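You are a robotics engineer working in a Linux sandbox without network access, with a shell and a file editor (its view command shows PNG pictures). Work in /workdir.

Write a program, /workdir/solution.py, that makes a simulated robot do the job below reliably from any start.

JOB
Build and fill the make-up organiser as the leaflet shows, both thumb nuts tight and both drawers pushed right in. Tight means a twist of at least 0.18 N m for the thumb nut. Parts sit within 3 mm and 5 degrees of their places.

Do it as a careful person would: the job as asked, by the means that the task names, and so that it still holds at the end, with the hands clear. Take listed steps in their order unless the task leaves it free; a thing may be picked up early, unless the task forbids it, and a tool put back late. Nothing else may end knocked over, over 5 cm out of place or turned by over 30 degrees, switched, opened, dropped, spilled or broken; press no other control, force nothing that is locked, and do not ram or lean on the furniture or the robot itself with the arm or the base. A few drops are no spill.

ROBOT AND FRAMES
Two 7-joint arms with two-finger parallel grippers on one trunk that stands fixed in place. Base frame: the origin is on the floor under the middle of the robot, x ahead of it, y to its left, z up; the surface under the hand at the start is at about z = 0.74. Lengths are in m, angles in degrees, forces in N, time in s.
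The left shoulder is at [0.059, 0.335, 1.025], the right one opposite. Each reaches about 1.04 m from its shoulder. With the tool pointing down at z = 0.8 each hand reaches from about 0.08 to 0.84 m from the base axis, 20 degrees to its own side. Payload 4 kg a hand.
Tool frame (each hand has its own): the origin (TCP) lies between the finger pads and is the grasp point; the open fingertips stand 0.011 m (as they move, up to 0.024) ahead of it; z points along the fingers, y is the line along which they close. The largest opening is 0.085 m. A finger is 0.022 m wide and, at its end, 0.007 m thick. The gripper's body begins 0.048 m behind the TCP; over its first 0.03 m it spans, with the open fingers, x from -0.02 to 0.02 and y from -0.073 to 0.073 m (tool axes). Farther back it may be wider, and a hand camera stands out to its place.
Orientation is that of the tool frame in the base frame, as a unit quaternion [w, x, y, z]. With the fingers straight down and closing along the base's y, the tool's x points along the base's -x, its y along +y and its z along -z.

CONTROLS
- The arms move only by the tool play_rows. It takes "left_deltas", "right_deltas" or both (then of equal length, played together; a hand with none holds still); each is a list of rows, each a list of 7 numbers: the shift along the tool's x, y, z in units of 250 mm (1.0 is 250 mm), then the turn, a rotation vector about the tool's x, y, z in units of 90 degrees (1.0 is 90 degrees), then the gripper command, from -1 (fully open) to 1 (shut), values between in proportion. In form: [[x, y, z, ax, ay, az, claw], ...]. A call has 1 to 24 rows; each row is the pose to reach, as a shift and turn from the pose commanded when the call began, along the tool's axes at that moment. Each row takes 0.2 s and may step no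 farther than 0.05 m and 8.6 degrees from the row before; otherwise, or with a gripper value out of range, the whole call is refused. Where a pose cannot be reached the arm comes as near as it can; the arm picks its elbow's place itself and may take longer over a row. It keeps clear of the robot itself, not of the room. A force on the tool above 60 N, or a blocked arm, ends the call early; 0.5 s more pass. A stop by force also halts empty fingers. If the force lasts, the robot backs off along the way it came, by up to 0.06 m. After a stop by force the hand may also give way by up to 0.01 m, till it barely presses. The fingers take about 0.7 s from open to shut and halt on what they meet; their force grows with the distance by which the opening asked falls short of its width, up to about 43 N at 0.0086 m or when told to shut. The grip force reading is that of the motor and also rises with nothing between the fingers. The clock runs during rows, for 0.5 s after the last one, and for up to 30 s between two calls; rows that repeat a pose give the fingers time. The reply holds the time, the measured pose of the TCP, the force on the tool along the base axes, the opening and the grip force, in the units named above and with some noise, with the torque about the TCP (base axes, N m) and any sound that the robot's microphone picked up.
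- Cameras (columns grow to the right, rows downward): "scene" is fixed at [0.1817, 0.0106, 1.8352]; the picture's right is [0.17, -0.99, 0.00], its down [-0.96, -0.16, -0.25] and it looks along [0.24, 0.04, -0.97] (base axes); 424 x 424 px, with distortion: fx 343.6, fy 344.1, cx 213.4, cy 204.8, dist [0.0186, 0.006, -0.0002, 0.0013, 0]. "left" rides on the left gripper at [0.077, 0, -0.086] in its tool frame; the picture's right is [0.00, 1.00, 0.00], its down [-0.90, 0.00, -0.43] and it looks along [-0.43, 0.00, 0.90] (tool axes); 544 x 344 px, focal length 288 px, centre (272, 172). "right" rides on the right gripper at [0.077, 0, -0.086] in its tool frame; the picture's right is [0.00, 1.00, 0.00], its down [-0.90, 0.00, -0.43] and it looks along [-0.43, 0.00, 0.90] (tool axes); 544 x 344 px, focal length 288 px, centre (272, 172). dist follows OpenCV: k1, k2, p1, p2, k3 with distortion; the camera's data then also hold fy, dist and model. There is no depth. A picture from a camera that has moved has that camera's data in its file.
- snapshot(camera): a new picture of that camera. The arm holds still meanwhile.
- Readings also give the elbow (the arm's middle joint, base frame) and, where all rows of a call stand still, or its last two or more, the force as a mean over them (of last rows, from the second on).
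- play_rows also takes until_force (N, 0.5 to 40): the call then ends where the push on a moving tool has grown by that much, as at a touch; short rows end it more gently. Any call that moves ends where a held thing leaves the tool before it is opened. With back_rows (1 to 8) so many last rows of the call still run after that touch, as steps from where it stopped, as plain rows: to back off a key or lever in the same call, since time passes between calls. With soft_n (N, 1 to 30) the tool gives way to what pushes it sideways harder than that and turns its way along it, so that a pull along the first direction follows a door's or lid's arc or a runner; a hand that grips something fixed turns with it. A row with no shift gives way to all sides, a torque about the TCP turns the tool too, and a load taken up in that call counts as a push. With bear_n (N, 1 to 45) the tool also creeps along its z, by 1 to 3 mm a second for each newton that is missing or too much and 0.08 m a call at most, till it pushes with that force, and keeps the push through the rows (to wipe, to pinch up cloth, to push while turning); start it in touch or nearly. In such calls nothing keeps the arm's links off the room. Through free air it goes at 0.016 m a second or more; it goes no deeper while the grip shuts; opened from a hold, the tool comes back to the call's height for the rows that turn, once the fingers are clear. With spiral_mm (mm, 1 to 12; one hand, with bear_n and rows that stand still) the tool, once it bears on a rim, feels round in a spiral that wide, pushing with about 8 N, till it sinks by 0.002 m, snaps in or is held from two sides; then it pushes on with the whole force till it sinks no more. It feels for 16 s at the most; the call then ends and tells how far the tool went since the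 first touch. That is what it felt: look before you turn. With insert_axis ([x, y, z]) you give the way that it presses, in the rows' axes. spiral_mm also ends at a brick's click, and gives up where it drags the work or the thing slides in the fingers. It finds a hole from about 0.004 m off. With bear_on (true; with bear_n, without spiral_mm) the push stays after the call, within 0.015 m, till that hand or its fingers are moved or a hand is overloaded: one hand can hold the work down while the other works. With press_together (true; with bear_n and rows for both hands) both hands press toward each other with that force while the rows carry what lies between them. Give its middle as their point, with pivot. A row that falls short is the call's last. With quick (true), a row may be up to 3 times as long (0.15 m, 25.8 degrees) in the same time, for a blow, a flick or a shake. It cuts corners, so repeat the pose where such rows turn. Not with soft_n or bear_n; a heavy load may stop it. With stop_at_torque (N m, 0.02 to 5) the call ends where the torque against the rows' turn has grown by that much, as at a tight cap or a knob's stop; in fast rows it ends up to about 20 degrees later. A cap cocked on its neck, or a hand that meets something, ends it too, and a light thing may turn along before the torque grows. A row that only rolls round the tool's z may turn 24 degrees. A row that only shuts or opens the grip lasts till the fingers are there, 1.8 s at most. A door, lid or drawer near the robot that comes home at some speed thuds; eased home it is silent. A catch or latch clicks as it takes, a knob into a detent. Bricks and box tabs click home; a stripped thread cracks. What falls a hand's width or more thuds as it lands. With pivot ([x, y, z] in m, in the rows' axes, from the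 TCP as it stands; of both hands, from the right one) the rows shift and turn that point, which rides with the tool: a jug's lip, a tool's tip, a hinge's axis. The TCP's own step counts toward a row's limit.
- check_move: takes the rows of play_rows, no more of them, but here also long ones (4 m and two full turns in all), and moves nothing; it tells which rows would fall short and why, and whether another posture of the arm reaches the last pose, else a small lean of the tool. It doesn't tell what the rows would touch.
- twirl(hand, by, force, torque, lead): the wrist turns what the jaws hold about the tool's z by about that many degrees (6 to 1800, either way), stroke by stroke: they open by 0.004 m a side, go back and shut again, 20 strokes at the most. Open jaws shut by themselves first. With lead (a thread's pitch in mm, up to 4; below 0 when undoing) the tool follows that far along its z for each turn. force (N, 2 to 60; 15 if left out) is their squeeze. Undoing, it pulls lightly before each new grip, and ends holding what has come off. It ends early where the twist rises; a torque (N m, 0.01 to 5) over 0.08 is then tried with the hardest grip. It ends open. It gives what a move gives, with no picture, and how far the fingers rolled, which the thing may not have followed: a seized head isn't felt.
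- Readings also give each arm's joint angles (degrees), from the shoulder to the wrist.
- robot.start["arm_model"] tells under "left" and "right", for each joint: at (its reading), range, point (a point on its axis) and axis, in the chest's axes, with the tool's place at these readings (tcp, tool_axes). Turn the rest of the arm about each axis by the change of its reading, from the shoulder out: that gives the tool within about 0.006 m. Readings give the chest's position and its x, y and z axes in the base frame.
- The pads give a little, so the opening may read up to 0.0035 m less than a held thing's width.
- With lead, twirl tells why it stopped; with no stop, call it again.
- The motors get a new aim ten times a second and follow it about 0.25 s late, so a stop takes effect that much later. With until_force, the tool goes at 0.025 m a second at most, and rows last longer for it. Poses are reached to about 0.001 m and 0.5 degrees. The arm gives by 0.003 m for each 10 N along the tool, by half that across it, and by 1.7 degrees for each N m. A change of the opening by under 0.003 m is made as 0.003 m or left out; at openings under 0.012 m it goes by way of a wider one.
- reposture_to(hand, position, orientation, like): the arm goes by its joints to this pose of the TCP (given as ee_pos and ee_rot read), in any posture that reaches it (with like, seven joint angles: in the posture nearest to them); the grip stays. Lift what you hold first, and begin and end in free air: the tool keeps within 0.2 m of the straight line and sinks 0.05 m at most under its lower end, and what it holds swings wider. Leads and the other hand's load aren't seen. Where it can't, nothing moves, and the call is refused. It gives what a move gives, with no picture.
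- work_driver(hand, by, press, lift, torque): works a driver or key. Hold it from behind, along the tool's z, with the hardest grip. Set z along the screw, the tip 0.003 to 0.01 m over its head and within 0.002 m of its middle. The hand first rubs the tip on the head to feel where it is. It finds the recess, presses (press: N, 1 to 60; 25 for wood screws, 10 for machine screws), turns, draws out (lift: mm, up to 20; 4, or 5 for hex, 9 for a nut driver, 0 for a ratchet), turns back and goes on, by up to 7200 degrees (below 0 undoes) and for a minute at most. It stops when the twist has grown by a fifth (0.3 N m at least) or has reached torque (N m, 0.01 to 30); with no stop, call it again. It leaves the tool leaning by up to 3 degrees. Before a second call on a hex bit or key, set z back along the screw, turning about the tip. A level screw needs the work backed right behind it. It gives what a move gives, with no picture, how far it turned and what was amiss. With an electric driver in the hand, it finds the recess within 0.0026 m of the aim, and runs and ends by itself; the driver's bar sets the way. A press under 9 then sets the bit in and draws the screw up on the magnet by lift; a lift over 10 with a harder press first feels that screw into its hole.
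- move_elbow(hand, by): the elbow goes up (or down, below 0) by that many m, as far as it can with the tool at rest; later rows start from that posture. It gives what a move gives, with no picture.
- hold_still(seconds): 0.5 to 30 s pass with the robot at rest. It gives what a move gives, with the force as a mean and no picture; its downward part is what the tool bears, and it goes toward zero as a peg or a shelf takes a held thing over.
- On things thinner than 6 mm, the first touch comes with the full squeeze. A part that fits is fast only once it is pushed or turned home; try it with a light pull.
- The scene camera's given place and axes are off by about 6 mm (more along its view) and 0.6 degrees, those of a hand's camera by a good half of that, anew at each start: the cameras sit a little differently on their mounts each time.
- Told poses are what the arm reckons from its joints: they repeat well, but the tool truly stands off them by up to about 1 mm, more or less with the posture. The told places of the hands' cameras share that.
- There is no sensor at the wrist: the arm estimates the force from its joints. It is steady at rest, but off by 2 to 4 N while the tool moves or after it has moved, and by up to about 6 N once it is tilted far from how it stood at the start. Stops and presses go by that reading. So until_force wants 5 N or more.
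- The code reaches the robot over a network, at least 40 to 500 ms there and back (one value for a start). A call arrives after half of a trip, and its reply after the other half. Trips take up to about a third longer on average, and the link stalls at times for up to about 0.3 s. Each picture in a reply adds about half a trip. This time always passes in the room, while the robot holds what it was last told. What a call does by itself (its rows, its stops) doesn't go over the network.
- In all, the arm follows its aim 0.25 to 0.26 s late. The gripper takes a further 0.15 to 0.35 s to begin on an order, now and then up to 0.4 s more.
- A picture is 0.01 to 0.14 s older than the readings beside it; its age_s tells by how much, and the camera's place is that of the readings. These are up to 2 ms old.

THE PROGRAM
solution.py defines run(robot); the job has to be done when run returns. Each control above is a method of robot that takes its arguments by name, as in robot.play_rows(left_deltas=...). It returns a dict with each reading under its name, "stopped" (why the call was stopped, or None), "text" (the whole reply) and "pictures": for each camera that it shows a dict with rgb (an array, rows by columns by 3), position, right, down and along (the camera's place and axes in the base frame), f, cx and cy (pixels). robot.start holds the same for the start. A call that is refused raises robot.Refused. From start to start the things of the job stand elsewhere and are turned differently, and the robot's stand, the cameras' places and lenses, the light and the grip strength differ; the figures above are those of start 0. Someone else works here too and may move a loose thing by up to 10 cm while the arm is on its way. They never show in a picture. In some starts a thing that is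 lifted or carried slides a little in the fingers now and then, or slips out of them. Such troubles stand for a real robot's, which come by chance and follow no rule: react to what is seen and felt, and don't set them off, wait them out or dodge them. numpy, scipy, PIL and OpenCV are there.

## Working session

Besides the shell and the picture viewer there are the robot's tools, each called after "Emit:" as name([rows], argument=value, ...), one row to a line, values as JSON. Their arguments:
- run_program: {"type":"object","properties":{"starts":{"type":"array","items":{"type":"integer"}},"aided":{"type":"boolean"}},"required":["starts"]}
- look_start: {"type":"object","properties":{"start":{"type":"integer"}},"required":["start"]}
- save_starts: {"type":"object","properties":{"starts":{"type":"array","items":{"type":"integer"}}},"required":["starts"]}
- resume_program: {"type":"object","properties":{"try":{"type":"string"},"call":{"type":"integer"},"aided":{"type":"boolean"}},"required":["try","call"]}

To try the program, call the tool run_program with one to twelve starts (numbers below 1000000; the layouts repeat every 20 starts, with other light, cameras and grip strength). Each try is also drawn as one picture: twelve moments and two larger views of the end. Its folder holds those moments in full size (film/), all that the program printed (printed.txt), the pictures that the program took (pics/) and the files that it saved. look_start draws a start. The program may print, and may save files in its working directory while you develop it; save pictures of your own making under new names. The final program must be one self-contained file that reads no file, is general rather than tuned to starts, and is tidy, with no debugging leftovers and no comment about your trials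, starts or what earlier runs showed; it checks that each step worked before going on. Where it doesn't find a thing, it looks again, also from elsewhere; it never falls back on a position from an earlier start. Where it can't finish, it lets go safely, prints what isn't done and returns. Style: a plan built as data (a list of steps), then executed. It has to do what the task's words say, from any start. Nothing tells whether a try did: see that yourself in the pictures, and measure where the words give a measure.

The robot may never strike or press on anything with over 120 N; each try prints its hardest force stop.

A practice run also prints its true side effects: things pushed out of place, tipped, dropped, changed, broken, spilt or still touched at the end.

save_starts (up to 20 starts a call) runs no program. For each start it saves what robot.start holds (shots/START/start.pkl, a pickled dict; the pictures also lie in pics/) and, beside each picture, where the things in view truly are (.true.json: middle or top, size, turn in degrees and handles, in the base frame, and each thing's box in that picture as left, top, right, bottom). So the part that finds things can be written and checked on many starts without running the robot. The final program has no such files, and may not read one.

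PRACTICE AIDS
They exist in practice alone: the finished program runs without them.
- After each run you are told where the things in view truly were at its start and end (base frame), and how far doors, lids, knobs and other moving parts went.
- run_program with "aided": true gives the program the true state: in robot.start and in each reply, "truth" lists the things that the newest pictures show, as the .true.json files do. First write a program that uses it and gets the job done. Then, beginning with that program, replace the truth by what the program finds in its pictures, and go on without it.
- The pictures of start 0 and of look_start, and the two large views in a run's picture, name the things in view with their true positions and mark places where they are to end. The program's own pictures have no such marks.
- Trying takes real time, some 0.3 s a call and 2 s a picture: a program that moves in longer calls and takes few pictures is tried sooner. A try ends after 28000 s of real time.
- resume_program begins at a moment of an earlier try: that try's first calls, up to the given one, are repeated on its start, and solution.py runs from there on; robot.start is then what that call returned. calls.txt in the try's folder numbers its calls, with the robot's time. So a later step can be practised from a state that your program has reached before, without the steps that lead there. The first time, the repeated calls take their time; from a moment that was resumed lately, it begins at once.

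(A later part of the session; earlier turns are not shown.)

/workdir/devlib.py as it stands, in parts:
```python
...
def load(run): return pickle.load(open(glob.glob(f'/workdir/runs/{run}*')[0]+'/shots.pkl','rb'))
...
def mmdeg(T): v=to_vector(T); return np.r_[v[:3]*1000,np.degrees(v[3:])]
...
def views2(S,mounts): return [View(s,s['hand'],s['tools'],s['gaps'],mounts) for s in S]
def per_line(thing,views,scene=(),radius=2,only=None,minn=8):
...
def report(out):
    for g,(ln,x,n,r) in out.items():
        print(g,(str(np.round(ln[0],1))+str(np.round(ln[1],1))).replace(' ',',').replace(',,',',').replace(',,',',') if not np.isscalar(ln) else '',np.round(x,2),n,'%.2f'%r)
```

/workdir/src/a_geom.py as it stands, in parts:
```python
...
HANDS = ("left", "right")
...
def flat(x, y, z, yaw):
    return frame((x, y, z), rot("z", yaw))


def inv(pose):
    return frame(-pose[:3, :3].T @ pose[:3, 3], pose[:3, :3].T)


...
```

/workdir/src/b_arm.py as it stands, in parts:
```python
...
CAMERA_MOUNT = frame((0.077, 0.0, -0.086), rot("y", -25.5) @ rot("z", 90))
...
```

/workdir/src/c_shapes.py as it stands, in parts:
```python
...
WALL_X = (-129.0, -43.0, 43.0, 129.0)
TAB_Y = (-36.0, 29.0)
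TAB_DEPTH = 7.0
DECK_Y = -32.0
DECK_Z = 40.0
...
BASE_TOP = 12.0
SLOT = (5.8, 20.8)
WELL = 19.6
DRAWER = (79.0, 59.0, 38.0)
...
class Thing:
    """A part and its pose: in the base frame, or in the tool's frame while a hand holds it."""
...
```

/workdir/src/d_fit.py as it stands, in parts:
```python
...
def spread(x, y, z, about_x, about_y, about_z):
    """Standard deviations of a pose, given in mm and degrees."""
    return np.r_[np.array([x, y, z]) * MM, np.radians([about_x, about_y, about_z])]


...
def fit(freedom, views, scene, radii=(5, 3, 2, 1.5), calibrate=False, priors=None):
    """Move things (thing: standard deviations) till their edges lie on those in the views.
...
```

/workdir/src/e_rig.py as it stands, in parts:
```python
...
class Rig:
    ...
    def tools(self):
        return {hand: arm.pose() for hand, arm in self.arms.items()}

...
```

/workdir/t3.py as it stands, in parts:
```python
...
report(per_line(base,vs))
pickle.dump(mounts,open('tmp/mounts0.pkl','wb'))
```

View /workdir/tmp/m1.png

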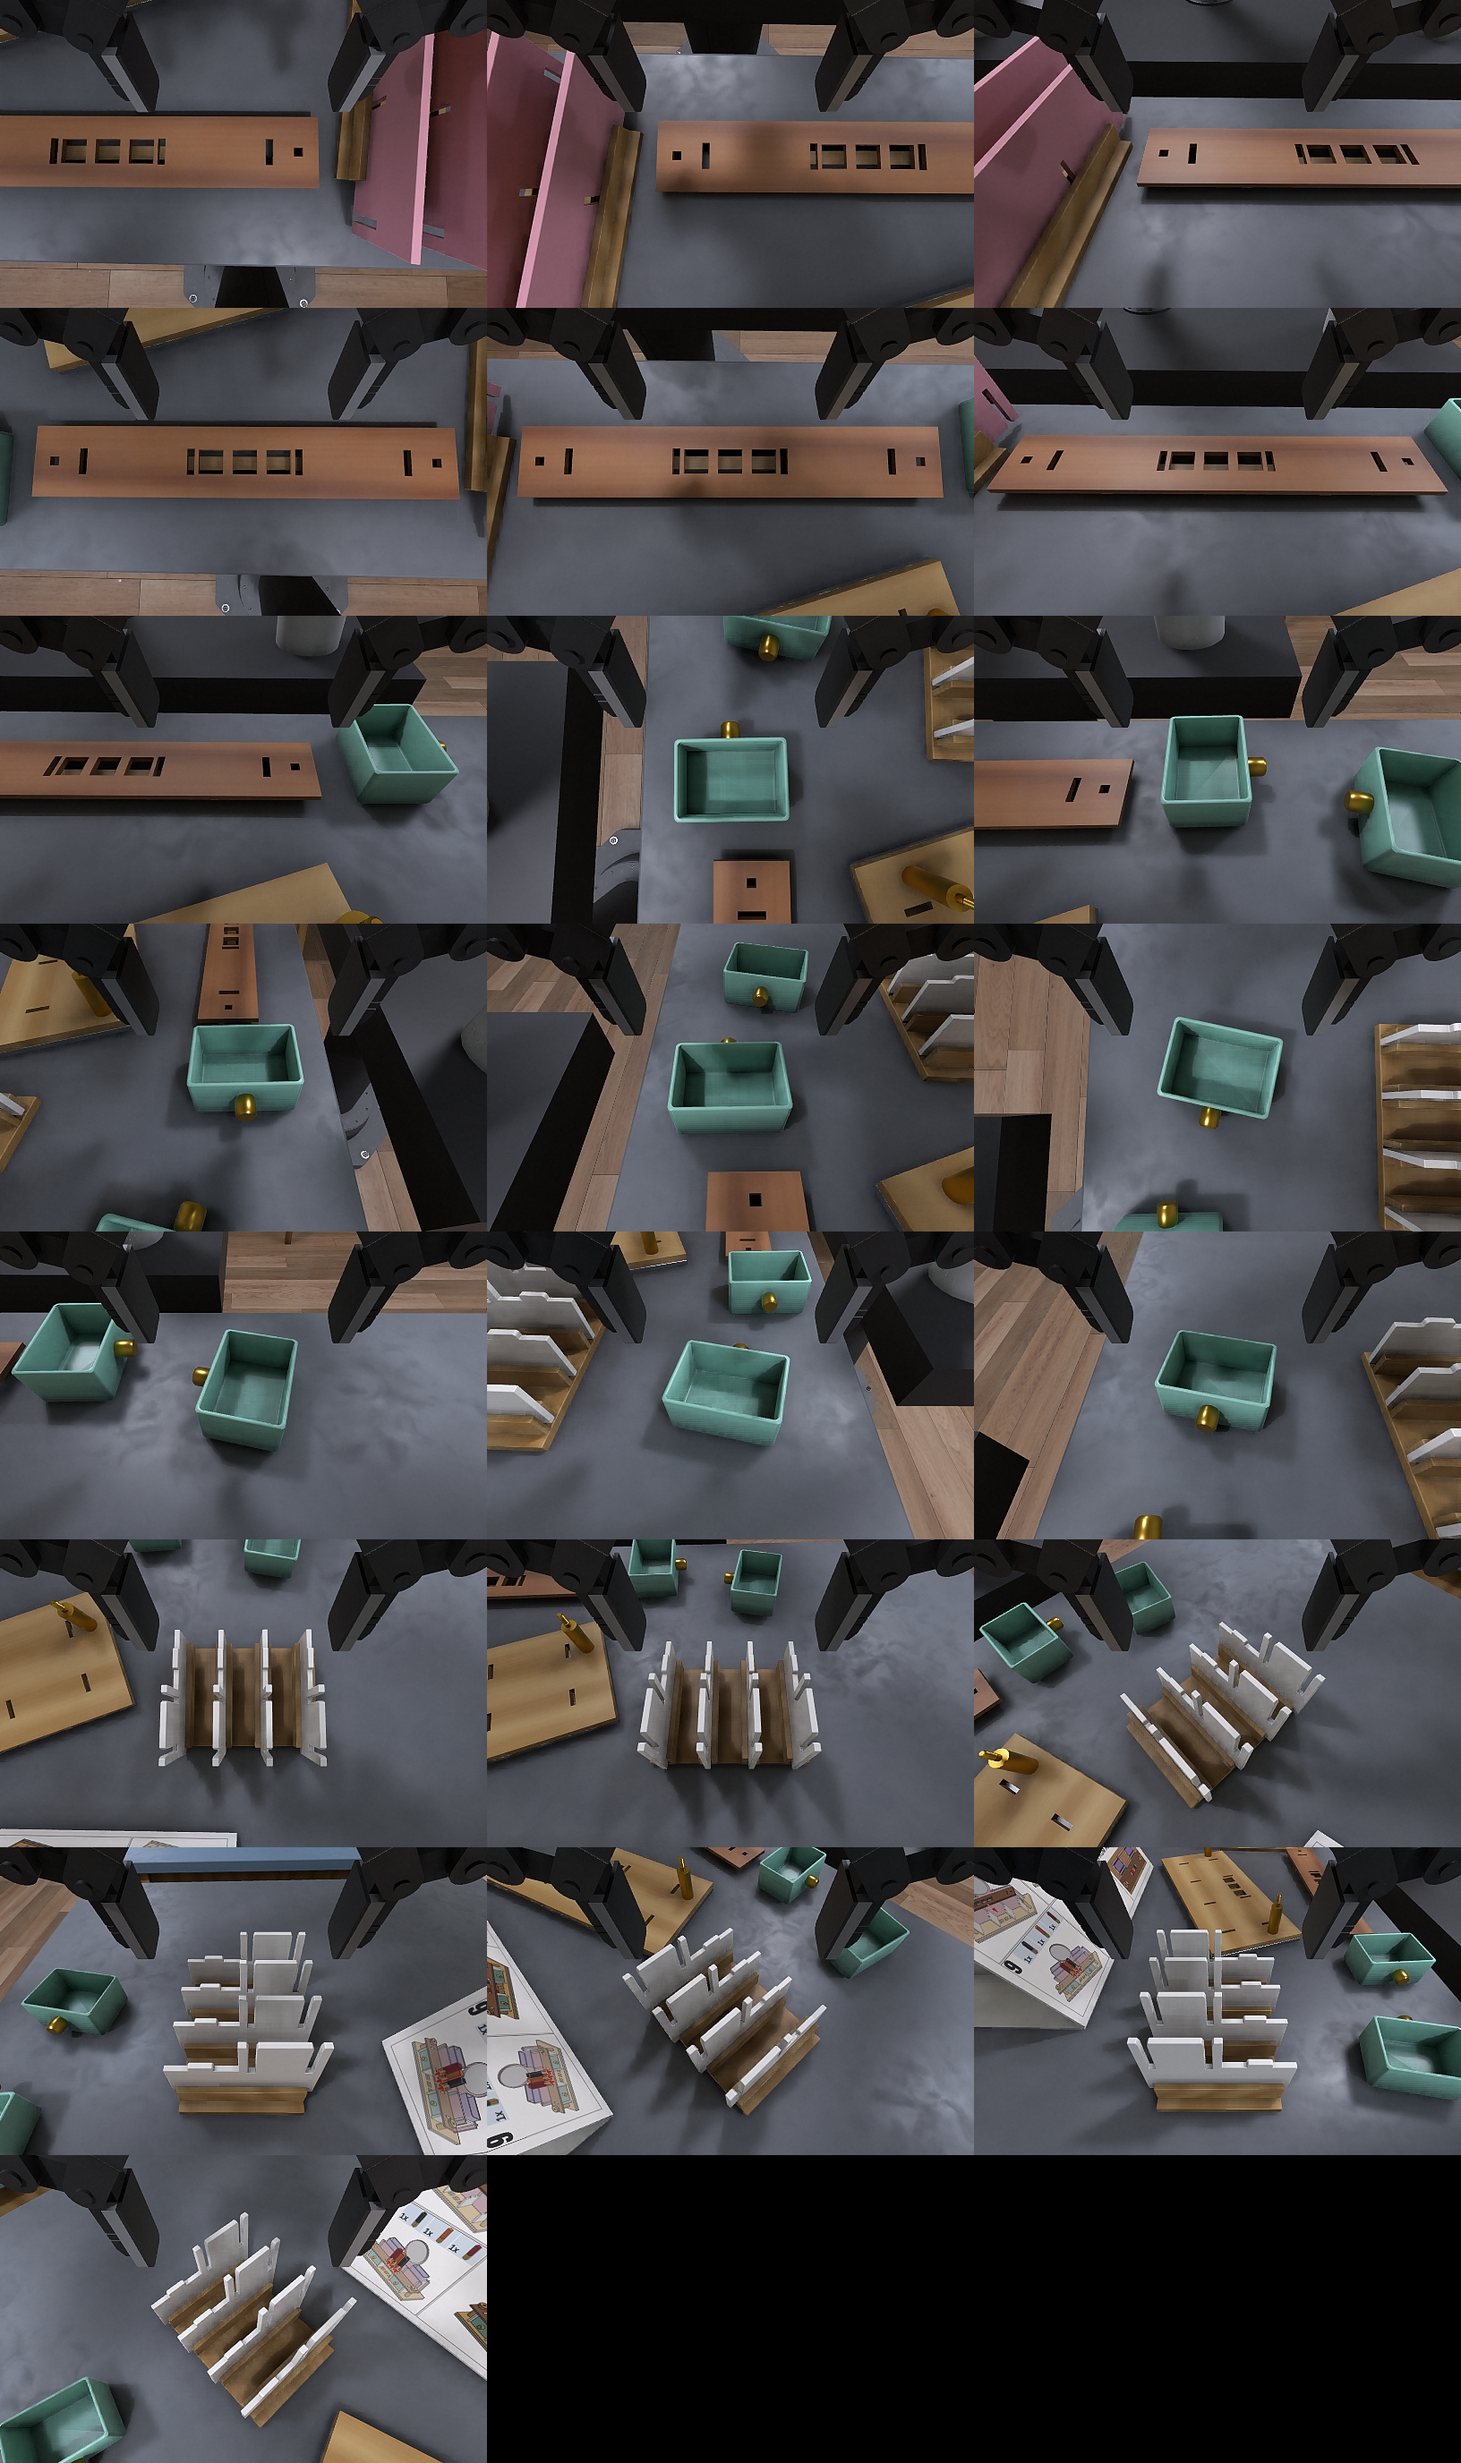

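View /workdir/tmp/m2.png

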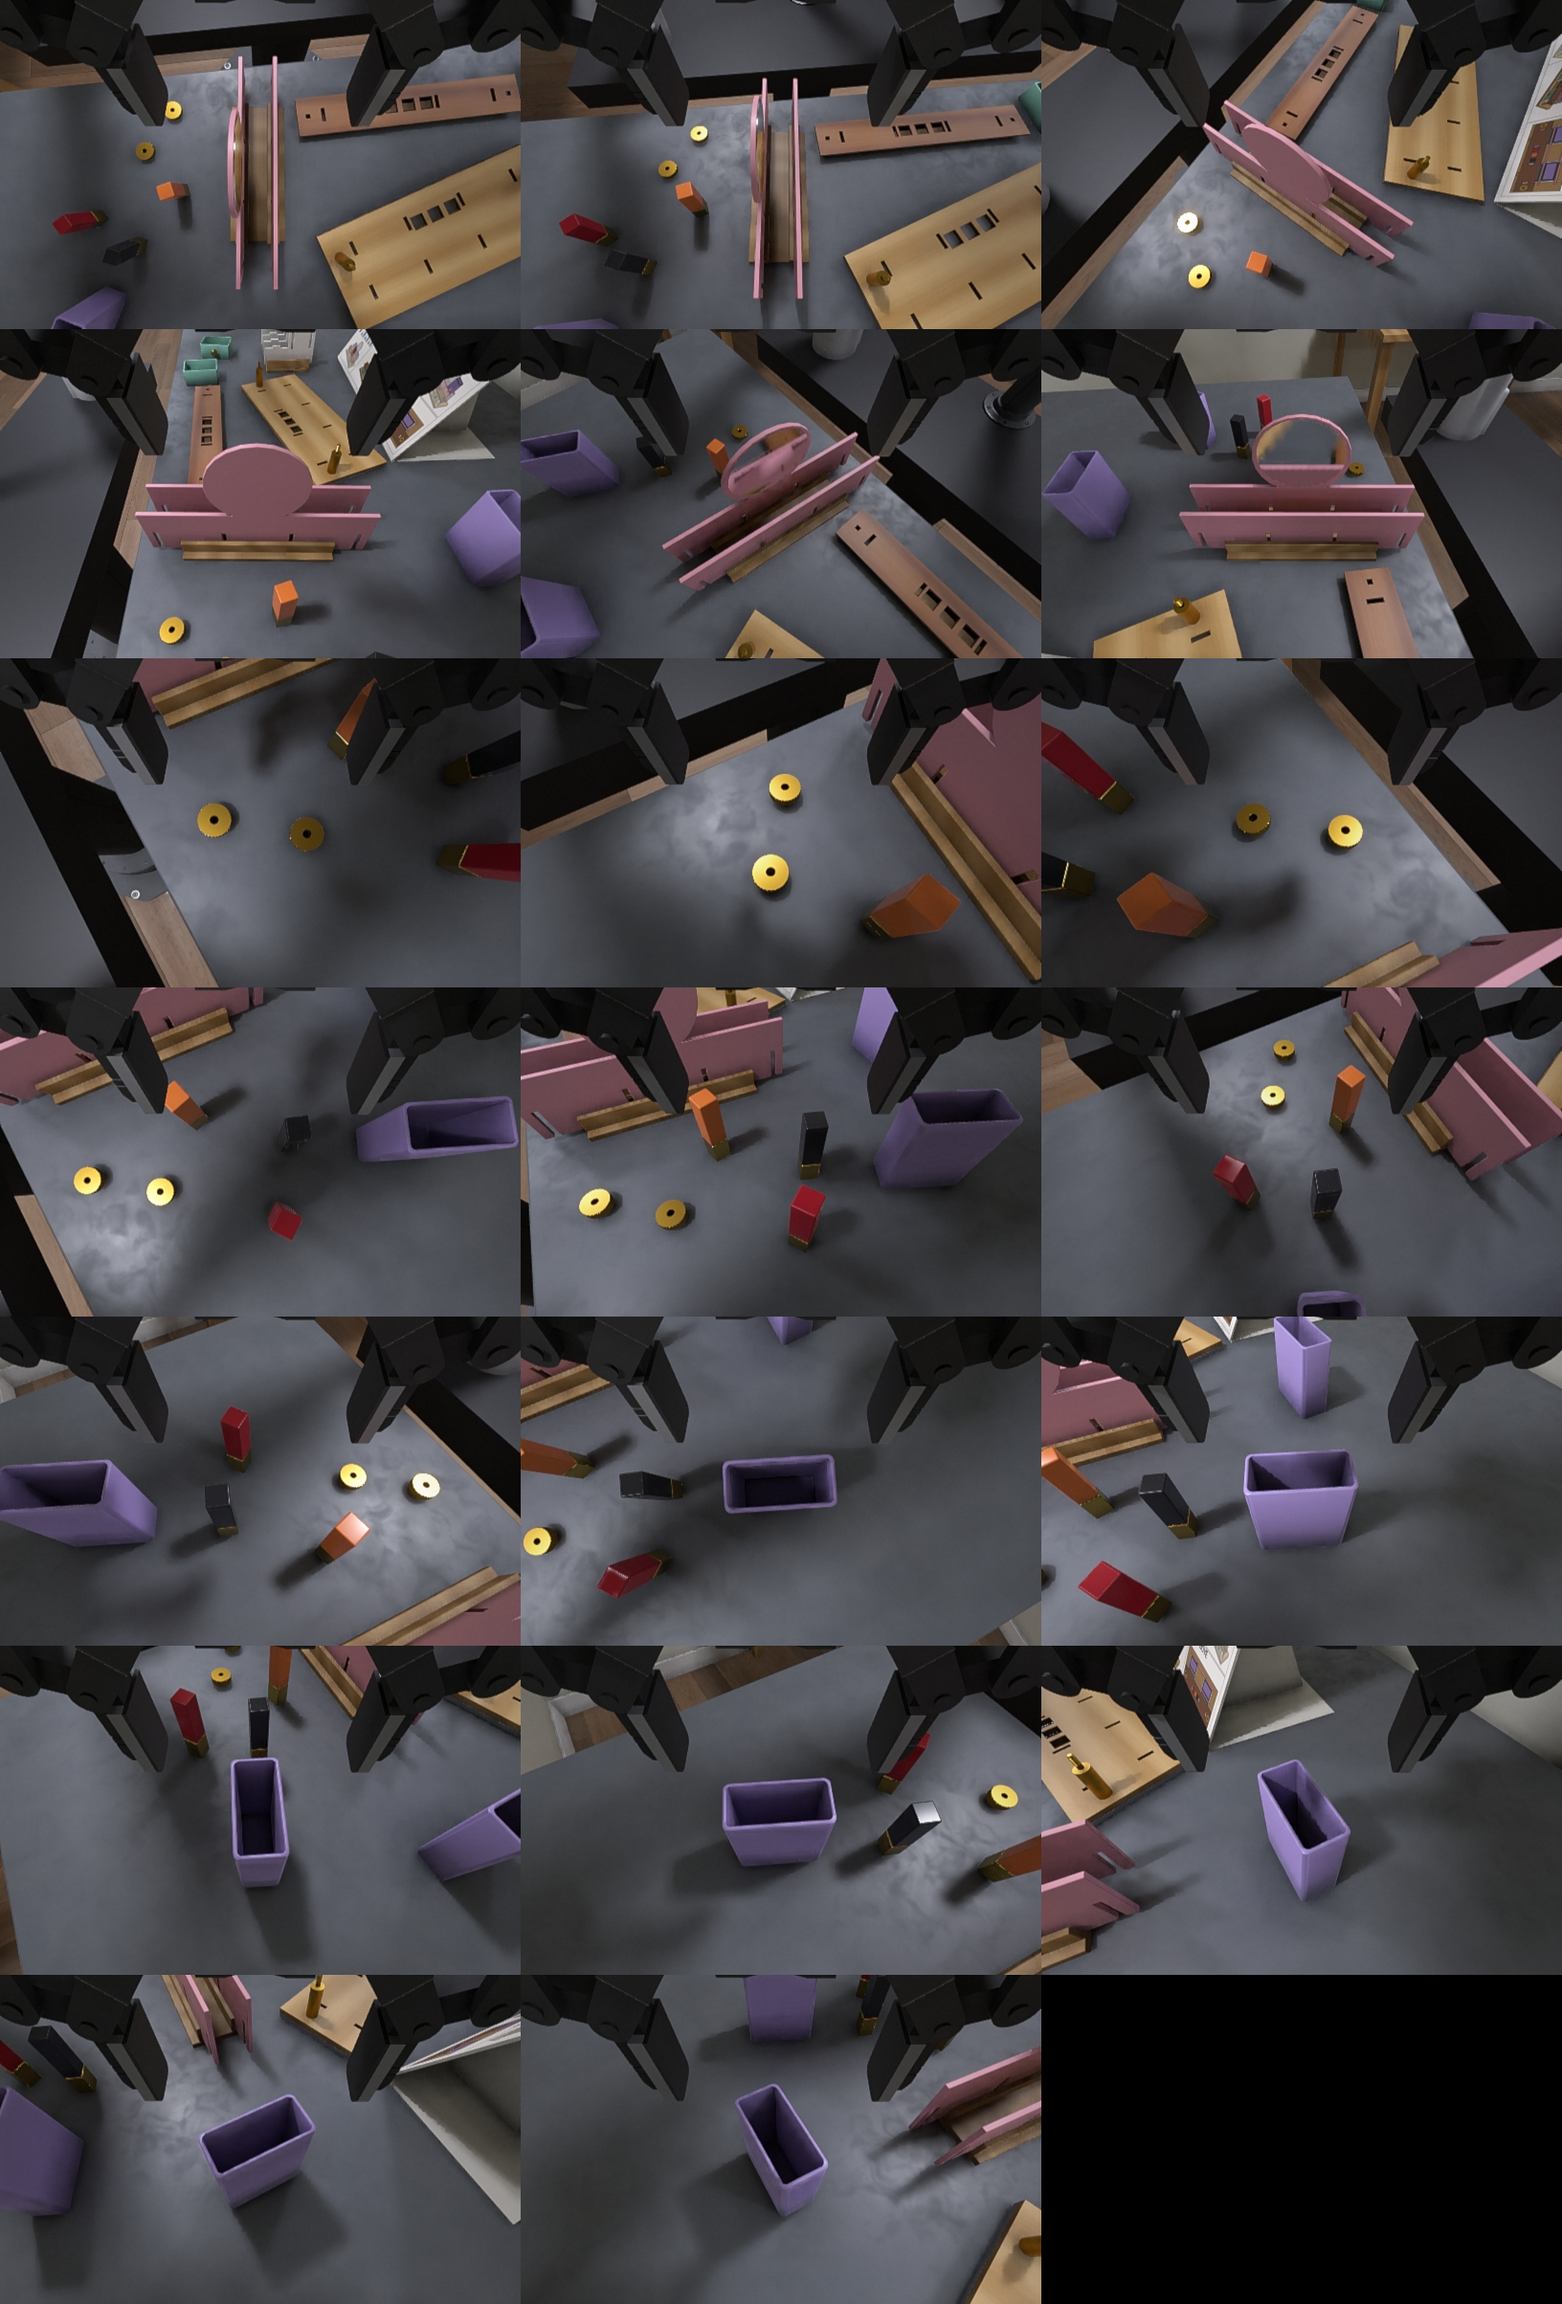

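```bash
cd /workdir && sed -i 's/^TAB_Y = (-36.0, 29.0)/TAB_Y = (-35.0, 30.0)/; s/^DECK_Y = -32.0/DECK_Y = -31.0/; s/^SLOT = (5.8, 20.8)/SLOT = (5.5, 20.5)/; s/^WELL = 19.6/WELL = 19.4/' src/c_shapes.py && cat > t4.py <<'E'
from devlib import *
S=load('006')
mounts={h:CAMERA_MOUNT.copy() for h in HANDS}
V=views2(S,mounts)
tag=lambda *t:[v for v,s in zip(V,S) if s['tag'] in t]
for i,(v,s) in enumerate(zip(V,S)):
    if s['tag'] in('spinL','base','spinR'):
        T=v.tools[v.hand]; print(i,s['tag'],v.hand,np.round(T[:3,3]*1000),np.round(T[:3,2],2),np.round(T[:3,0],2))
for z in (.750,.752,.754,.756):
  for name,vs in (('L',tag('spinL','base')),('R',tag('spinR'))):
    for h in HANDS: mounts[h]=CAMERA_MOUNT.copy()
    base=Thing('base',flat(.516,.152,z,-72.4))
    sh=fit({base:spread(20,20,.01,.05,.05,20)},vs,[],radii=(10,8,5,3,2,1.5,1.5),calibrate=True)
    h=vs[0].hand
    E=np.array([mmdeg(v.error) for v in vs])
    print(z,name,list(sh.values()),'base',mmdeg(base.pose),'mount',mmdeg(inv(CAMERA_MOUNT)@mounts[h]),'err rms',np.sqrt((E**2).mean(0)))
E
python t4.py
```

```text
0 spinL left [500. 151. 880.] [ 0. -0. -1.] [-0.95 -0.31 -0.  ]
1 spinL left [500. 152. 880.] [ 0.   -0.01 -1.  ] [-0.46 -0.89  0.  ]
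2 spinL left [500. 152. 880.] [-0. -0. -1.] [ 0.31 -0.95  0.  ]
3 spinL left [500. 152. 880.] [ 0. -0. -1.] [ 0.89 -0.46  0.  ]
4 spinL left [500. 152. 880.] [ 0.   -0.01 -1.  ] [ 0.95  0.31 -0.  ]
5 spinL left [500. 152. 880.] [ 0. -0. -1.] [ 0.46  0.89 -0.  ]
6 spinL left [501. 152. 880.] [ 0. -0. -1.] [-0.3   0.95 -0.  ]
7 base left [504. 264. 852.] [-0.33 -0.11 -0.94] [-0.89 -0.29  0.34]
8 base left [444. 245. 847.] [ 0.24  0.08 -0.97] [-0.92 -0.3  -0.26]
9 base left [459. 249. 851.] [ 0.32  0.11 -0.94] [0.9  0.29 0.34]
10 base left [495. 261. 854.] [ 0. -0. -1.] [0.95 0.31 0.  ]
11 base left [538. 159. 852.] [-0.33 -0.11 -0.94] [-0.89 -0.29  0.34]
12 base left [478. 140. 847.] [ 0.25  0.08 -0.97] [-0.92 -0.3  -0.26]
13 base left [494. 144. 852.] [ 0.33  0.1  -0.94] [0.89 0.29 0.34]
14 base left [529. 156. 853.] [ 0.  0. -1.] [0.95 0.31 0.  ]
15 base left [572.  55. 852.] [-0.32 -0.1  -0.94] [-0.89 -0.29  0.34]
16 base left [512.  35. 846.] [ 0.24  0.08 -0.97] [-0.92 -0.3  -0.26]
17 base left [528.  40. 852.] [ 0.33  0.11 -0.94] [0.89 0.29 0.34]
18 base left [563.  52. 854.] [ 0. -0. -1.] [ 0.95  0.31 -0.  ]
41 spinR right [500. 130. 880.] [-0.   -0.01 -1.  ] [-0.45 -0.89  0.01]
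42 spinR right [500. 130. 880.] [-0. -0. -1.] [ 0.31 -0.95  0.  ]
43 spinR right [500. 129. 880.] [ 0. -0. -1.] [ 0.89 -0.46  0.  ]
44 spinR right [500. 129. 880.] [ 0. -0. -1.] [0.95 0.31 0.  ]
45 spinR right [500. 130. 880.] [-0. -0. -1.] [ 0.45  0.89 -0.  ]
46 spinR right [501. 130. 880.] [ 0. -0. -1.] [-0.31  0.95 -0.  ]
0.75 L [np.float64(0.9893563101875317)] base [515.413 151.043 750.005  -0.081  -0.023 -72.34 ] mount [-0.627 -2.657 -1.323 -0.004  0.259 -0.031] err rms [1.175 0.236 0.2   0.015 0.035 0.017]
0.75 R [np.float64(0.987603305785124)] base [516.096 151.186 750.     -0.008  -0.07  -72.512] mount [-1.274 -0.209 -3.101 -0.016 -0.142 -0.045] err rms [0.088 0.062 0.14  0.013 0.007 0.006]
0.752 L [np.float64(0.9903443018676154)] base [515.343 151.017 752.003  -0.079  -0.024 -72.342] mount [-0.618 -1.935 -3.139 -0.003  0.258 -0.03 ] err rms [0.801 0.219 0.173 0.014 0.026 0.015]
0.752 R [np.float64(0.9887873754152824)] base [516.095 151.191 752.     -0.007  -0.07  -72.511] mount [-1.253  0.636 -4.907 -0.019 -0.146 -0.048] err rms [0.086 0.062 0.14  0.012 0.007 0.007]
0.754 L [np.float64(0.9904128850824492)] base [515.272 150.991 754.002  -0.076  -0.026 -72.344] mount [-0.609 -1.214 -4.956 -0.003  0.257 -0.029] err rms [0.427 0.205 0.163 0.013 0.017 0.015]
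0.754 R [np.float64(0.9890710382513661)] base [516.091 151.195 754.      0.002  -0.073 -72.51 ] mount [-1.226  1.486 -6.704 -0.021 -0.151 -0.053] err rms [0.082 0.055 0.139 0.012 0.006 0.008]
0.756 L [np.float64(0.990467602730903)] base [515.203 150.966 756.     -0.075  -0.026 -72.346] mount [-0.601 -0.49  -6.775 -0.003  0.257 -0.026] err rms [0.096 0.194 0.172 0.013 0.01  0.015]
0.756 R [np.float64(0.9897959183673469)] base [516.088 151.2   756.      0.003  -0.075 -72.512] mount [-1.216  2.306 -8.511 -0.031 -0.152 -0.054] err rms [0.078 0.056 0.136 0.012 0.006 0.009]
```

```bash
cd /workdir && cat > t4.py <<'E'
from devlib import *
S=load('006')
mounts={h:CAMERA_MOUNT.copy() for h in HANDS}
V=views2(S,mounts)
tag=lambda *t:[v for v,s in zip(V,S) if s['tag'] in t]
base=Thing('base',flat(.516,.152,.756,-72.4))
vs=tag('spinL','base')
sh=fit({base:spread(20,20,5,.15,.15,20)},vs,[],radii=(10,8,5,3,2,1.5,1.5),calibrate=True)
print(mmdeg(base.pose),mmdeg(inv(CAMERA_MOUNT)@mounts['left']))
report(per_line(base,vs))
deck=Thing('deck',flat(.322,.13,.751,-89))
F=spread(20,20,5,.3,.3,20)
print(fit({deck:F},tag('deck'),[],radii=(8,5,3,2,1.5,1.5)).values(),mmdeg(deck.pose))
report(per_line(deck,tag('deck')))
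pickle.dump(mounts,open('tmp/mounts0.pkl','wb'))
E
python t4.py
```

```text
[515.198 150.962 756.113  -0.083  -0.026 -72.344] [-0.604 -0.449 -6.878 -0.003  0.258 -0.029]
1 [-170.,-70.,0.][170.,-70.,0.] [-0.   -0.05  0.03] 773 0.10
2 [-170.,70.,0.][170.,70.,0.] [-0.    0.01  0.06] 762 0.10
3 [-170.,-70.,0.][-170.,70.,0.] [ 0.03 -0.    0.04] 302 0.07
4 [170.,-70.,0.][170.,70.,0.] [0.   0.   0.01] 295 0.06
5 [-131.8,-45.2,0.,][-126.2,-45.2,0.,] [-0.   -0.09  0.01] 28 0.15
6 [-131.8,-24.8,0.,][-126.2,-24.8,0.,] [0.   0.1  0.17] 26 0.12
7 [-131.8,-45.2,0.,][-131.8,-24.8,0.,] [ 0.04  0.   -0.07] 130 0.08
8 [-126.2,-45.2,0.,][-126.2,-24.8,0.,] [0.04 0.   0.2 ] 130 0.09
9 [-131.8,19.8,0.,][-126.2,19.8,0.,] [-0.   -0.1   0.27] 26 0.15
10 [-131.8,40.2,0.,][-126.2,40.2,0.,] [ 0.   -0.04 -0.21] 26 0.16
11 [-131.8,19.8,0.,][-131.8,40.2,0.,] [-0.01  0.   -0.24] 130 0.10
12 [-126.2,19.8,0.,][-126.2,40.2,0.,] [-0.05 -0.    0.19] 130 0.08
13 [-45.8,-45.2,0.,][-40.2,-45.2,0.,] [-0.    0.07  0.05] 38 0.09
14 [-45.8,-24.8,0.,][-40.2,-24.8,0.,] [ 0.   -0.03  0.02] 38 0.06
15 [-45.8,-45.2,0.,][-45.8,-24.8,0.,] [ 0.08 -0.   -0.01] 190 0.12
16 [-40.2,-45.2,0.,][-40.2,-24.8,0.,] [-0.08 -0.    0.15] 189 0.13
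17 [-45.8,19.8,0.,][-40.2,19.8,0.,] [-0.   -0.11  0.13] 38 0.11
18 [-45.8,40.2,0.,][-40.2,40.2,0.,] [-0.   -0.04  0.06] 38 0.12
19 [-45.8,19.8,0.,][-45.8,40.2,0.,] [ 0.07 -0.   -0.04] 190 0.08
20 [-40.2,19.8,0.,][-40.2,40.2,0.,] [-0.06  0.    0.12] 189 0.12
21 [,40.2,-45.2,0.,][,45.8,-45.2,0.,] [-0.   -0.02  0.02] 38 0.11
22 [,40.2,-24.8,0.,][,45.8,-24.8,0.,] [-0.    0.04  0.2 ] 38 0.12
23 [,40.2,-45.2,0.,][,40.2,-24.8,0.,] [0.06 0.   0.05] 190 0.10
24 [,45.8,-45.2,0.,][,45.8,-24.8,0.,] [-0.03 -0.   -0.04] 190 0.10
25 [40.2,19.8,0.,][45.8,19.8,0.,] [ 0.   -0.02  0.06] 38 0.09
26 [40.2,40.2,0.,][45.8,40.2,0.,] [-0.    0.03 -0.05] 38 0.23
27 [40.2,19.8,0.,][40.2,40.2,0.,] [0.03 0.   0.05] 190 0.07
28 [45.8,19.8,0.,][45.8,40.2,0.,] [-0.04 -0.   -0.02] 190 0.09
29 [126.2,-45.2,0.,][131.8,-45.2,0.,] [0.   0.06 0.1 ] 26 0.11
30 [126.2,-24.8,0.,][131.8,-24.8,0.,] [0.   0.03 0.05] 26 0.15
31 [126.2,-45.2,0.,][126.2,-24.8,0.,] [-0.02 -0.    0.2 ] 130 0.08
32 [131.8,-45.2,0.,][131.8,-24.8,0.,] [-0.   -0.   -0.12] 130 0.11
33 [126.2,19.8,0.,][131.8,19.8,0.,] [-0.   -0.04 -0.03] 26 0.09
34 [126.2,40.2,0.,][131.8,40.2,0.,] [-0.   -0.02 -0.06] 26 0.17
35 [126.2,19.8,0.,][126.2,40.2,0.,] [0.05 0.   0.11] 130 0.06
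36 [131.8,19.8,0.,][131.8,40.2,0.,] [-0.17 -0.   -0.  ] 130 0.13
37 [-36.7,-40.7,0.,][-17.3,-40.7,0.,] [ 0.    0.02 -0.01] 155 0.11
38 [-36.7,-21.3,0.,][-17.3,-21.3,0.,] [ 0.    0.1  -0.09] 171 0.13
39 [-36.7,-40.7,0.,][-36.7,-21.3,0.,] [-0.06  0.   -0.04] 166 0.11
40 [-17.3,-40.7,0.,][-17.3,-21.3,0.,] [ 0.09  0.   -0.11] 164 0.15
41 [,-9.7,-40.7,0.,][,9.7,-40.7,0.,] [-0.   -0.03 -0.09] 169 0.14
42 [,-9.7,-21.3,0.,][,9.7,-21.3,0.,] [ 0.    0.02 -0.1 ] 171 0.10
43 [,-9.7,-40.7,0.,][,-9.7,-21.3,0.,] [ 0.01  0.   -0.04] 171 0.09
44 [,9.7,-40.7,0.,][,9.7,-21.3,0.,] [ 0.02  0.   -0.08] 171 0.11
45 [,17.3,-40.7,0.,][,36.7,-40.7,0.,] [-0.   -0.12 -0.05] 154 0.16
46 [,17.3,-21.3,0.,][,36.7,-21.3,0.,] [-0.    0.06  0.  ] 171 0.11
47 [,17.3,-40.7,0.,][,17.3,-21.3,0.,] [-0.08  0.   -0.01] 163 0.13
48 [,36.7,-40.7,0.,][,36.7,-21.3,0.,] [ 0.05 -0.   -0.08] 165 0.14
1999  [0.04 0.28 0.  ] 85 0.16
2001  [ 0.02 -0.23 -0.  ] 80 0.15
2003  [-0.    0.14  0.  ] 62 0.20
2005  [-0.02 -0.08  0.  ] 49 0.21
2007  [-0.02 -0.31 -0.  ] 78 0.16
2009  [-0.01  0.31 -0.  ] 84 0.14
2011  [ 0.06 -0.1   0.  ] 57 0.13
2013  [-0.04  0.16 -0.  ] 54 0.39
dict_values([np.float64(0.9991224221149627)]) [322.244 128.789 751.344  -0.035  -0.075 -89.293]
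1 [-168.,-28.5,5.,][168.,-28.5,5.,] [0.   0.02 0.1 ] 327 0.10
2 [-168.,28.5,5.,][168.,28.5,5.,] [0.   0.1  0.06] 310 0.13
3 [-168.,-28.5,5.,][-168.,28.5,5.,] [-0.1  -0.   -0.05] 76 0.08
4 [168.,-28.5,5.,][168.,28.5,5.,] [-0.05 -0.    0.09] 114 0.09
5 [-131.8,-10.2,5.,][-126.2,-10.2,5.,] [ 0.   -0.16 -0.18] 8 0.07
6 [-131.8,10.2,5.,][-126.2,10.2,5.,] [-0.   -0.12 -0.07] 8 0.03
7 [-131.8,-10.2,5.,][-131.8,10.2,5.,] [ 0.1  -0.    0.18] 40 0.12
8 [-126.2,-10.2,5.,][-126.2,10.2,5.,] [0.01 0.   0.01] 40 0.12
9 [-45.8,-10.2,5.,][-40.2,-10.2,5.,] [ 0.   -0.01  0.17] 14 0.13
10 [-45.8,10.2,5.,][-40.2,10.2,5.,] [ 0.   -0.12 -0.18] 14 0.06
11 [-45.8,-10.2,5.,][-45.8,10.2,5.,] [-0.05 -0.    0.02] 70 0.13
12 [-40.2,-10.2,5.,][-40.2,10.2,5.,] [0.04 0.   0.08] 70 0.09
13 [,40.2,-10.2,5.,][,45.8,-10.2,5.,] [ 0.   -0.06 -0.02] 14 0.11
14 [40.2,10.2,5.,][45.8,10.2,5.,] [-0.   -0.06 -0.1 ] 14 0.09
15 [,40.2,-10.2,5.,][40.2,10.2,5.,] [-0.05  0.    0.09] 70 0.09
16 [,45.8,-10.2,5.,][45.8,10.2,5.,] [ 0.08 -0.   -0.07] 70 0.15
17 [126.2,-10.2,5.,][131.8,-10.2,5.,] [ 0.    0.05 -0.02] 12 0.06
18 [126.2,10.2,5.,][131.8,10.2,5.,] [-0.   -0.07  0.  ] 12 0.16
19 [126.2,-10.2,5.,][126.2,10.2,5.,] [-0.04 -0.    0.07] 60 0.08
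20 [131.8,-10.2,5.,][131.8,10.2,5.,] [-0.05  0.    0.07] 60 0.13
21 [-36.7,-9.7,5.,][-17.3,-9.7,5.,] [0.   0.23 0.23] 63 0.05
22 [-36.7,9.7,5.,][-17.3,9.7,5.,] [ 0.   -0.3  -0.41] 63 0.11
23 [-36.7,-9.7,5.,][-36.7,9.7,5.,] [ 0.08 -0.   -0.01] 63 0.12
24 [-17.3,-9.7,5.,][-17.3,9.7,5.,] [-0.07  0.    0.05] 63 0.12
25 [-9.7,-9.7,5.,][,9.7,-9.7,5.,] [-0.    0.17  0.08] 63 0.06
26 [-9.7,9.7,5.,][9.7,9.7,5.,] [-0.   -0.16 -0.15] 63 0.13
27 [-9.7,-9.7,5.,][-9.7,9.7,5.,] [ 0.1  -0.    0.07] 63 0.08
28 [,9.7,-9.7,5.,][9.7,9.7,5.,] [-0.06 -0.    0.03] 63 0.11
29 [17.3,-9.7,5.,][36.7,-9.7,5.,] [0.   0.18 0.01] 63 0.07
30 [17.3,9.7,5.,][36.7,9.7,5.,] [ 0.   -0.17 -0.08] 63 0.14
31 [17.3,-9.7,5.,][17.3,9.7,5.,] [ 0.07 -0.    0.05] 63 0.13
32 [36.7,-9.7,5.,][36.7,9.7,5.,] [-0.07 -0.   -0.06] 63 0.19
33 [-155.5,-3.5,5.,][-148.5,-3.5,5.,] [ 0.    0.01 -0.04] 12 0.03
34 [-155.5,3.5,5.,][-148.5,3.5,5.,] [-0.   -0.04  0.27] 12 0.07
35 [-155.5,-3.5,5.,][-155.5,3.5,5.,] [ 0.13 -0.   -0.04] 12 0.08
36 [-148.5,-3.5,5.,][-148.5,3.5,5.,] [-0.14 -0.   -0.2 ] 12 0.10
37 [148.5,-3.5,5.,][155.5,-3.5,5.,] [-0.    0.17  0.13] 18 0.16
38 [148.5,3.5,5.,][155.5,3.5,5.,] [ 0.   -0.21  0.08] 18 0.12
39 [148.5,-3.5,5.,][148.5,3.5,5.,] [ 0.2  -0.   -0.14] 18 0.07
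40 [155.5,-3.5,5.,][155.5,3.5,5.,] [-0.17  0.   -0.01] 18 0.14
```

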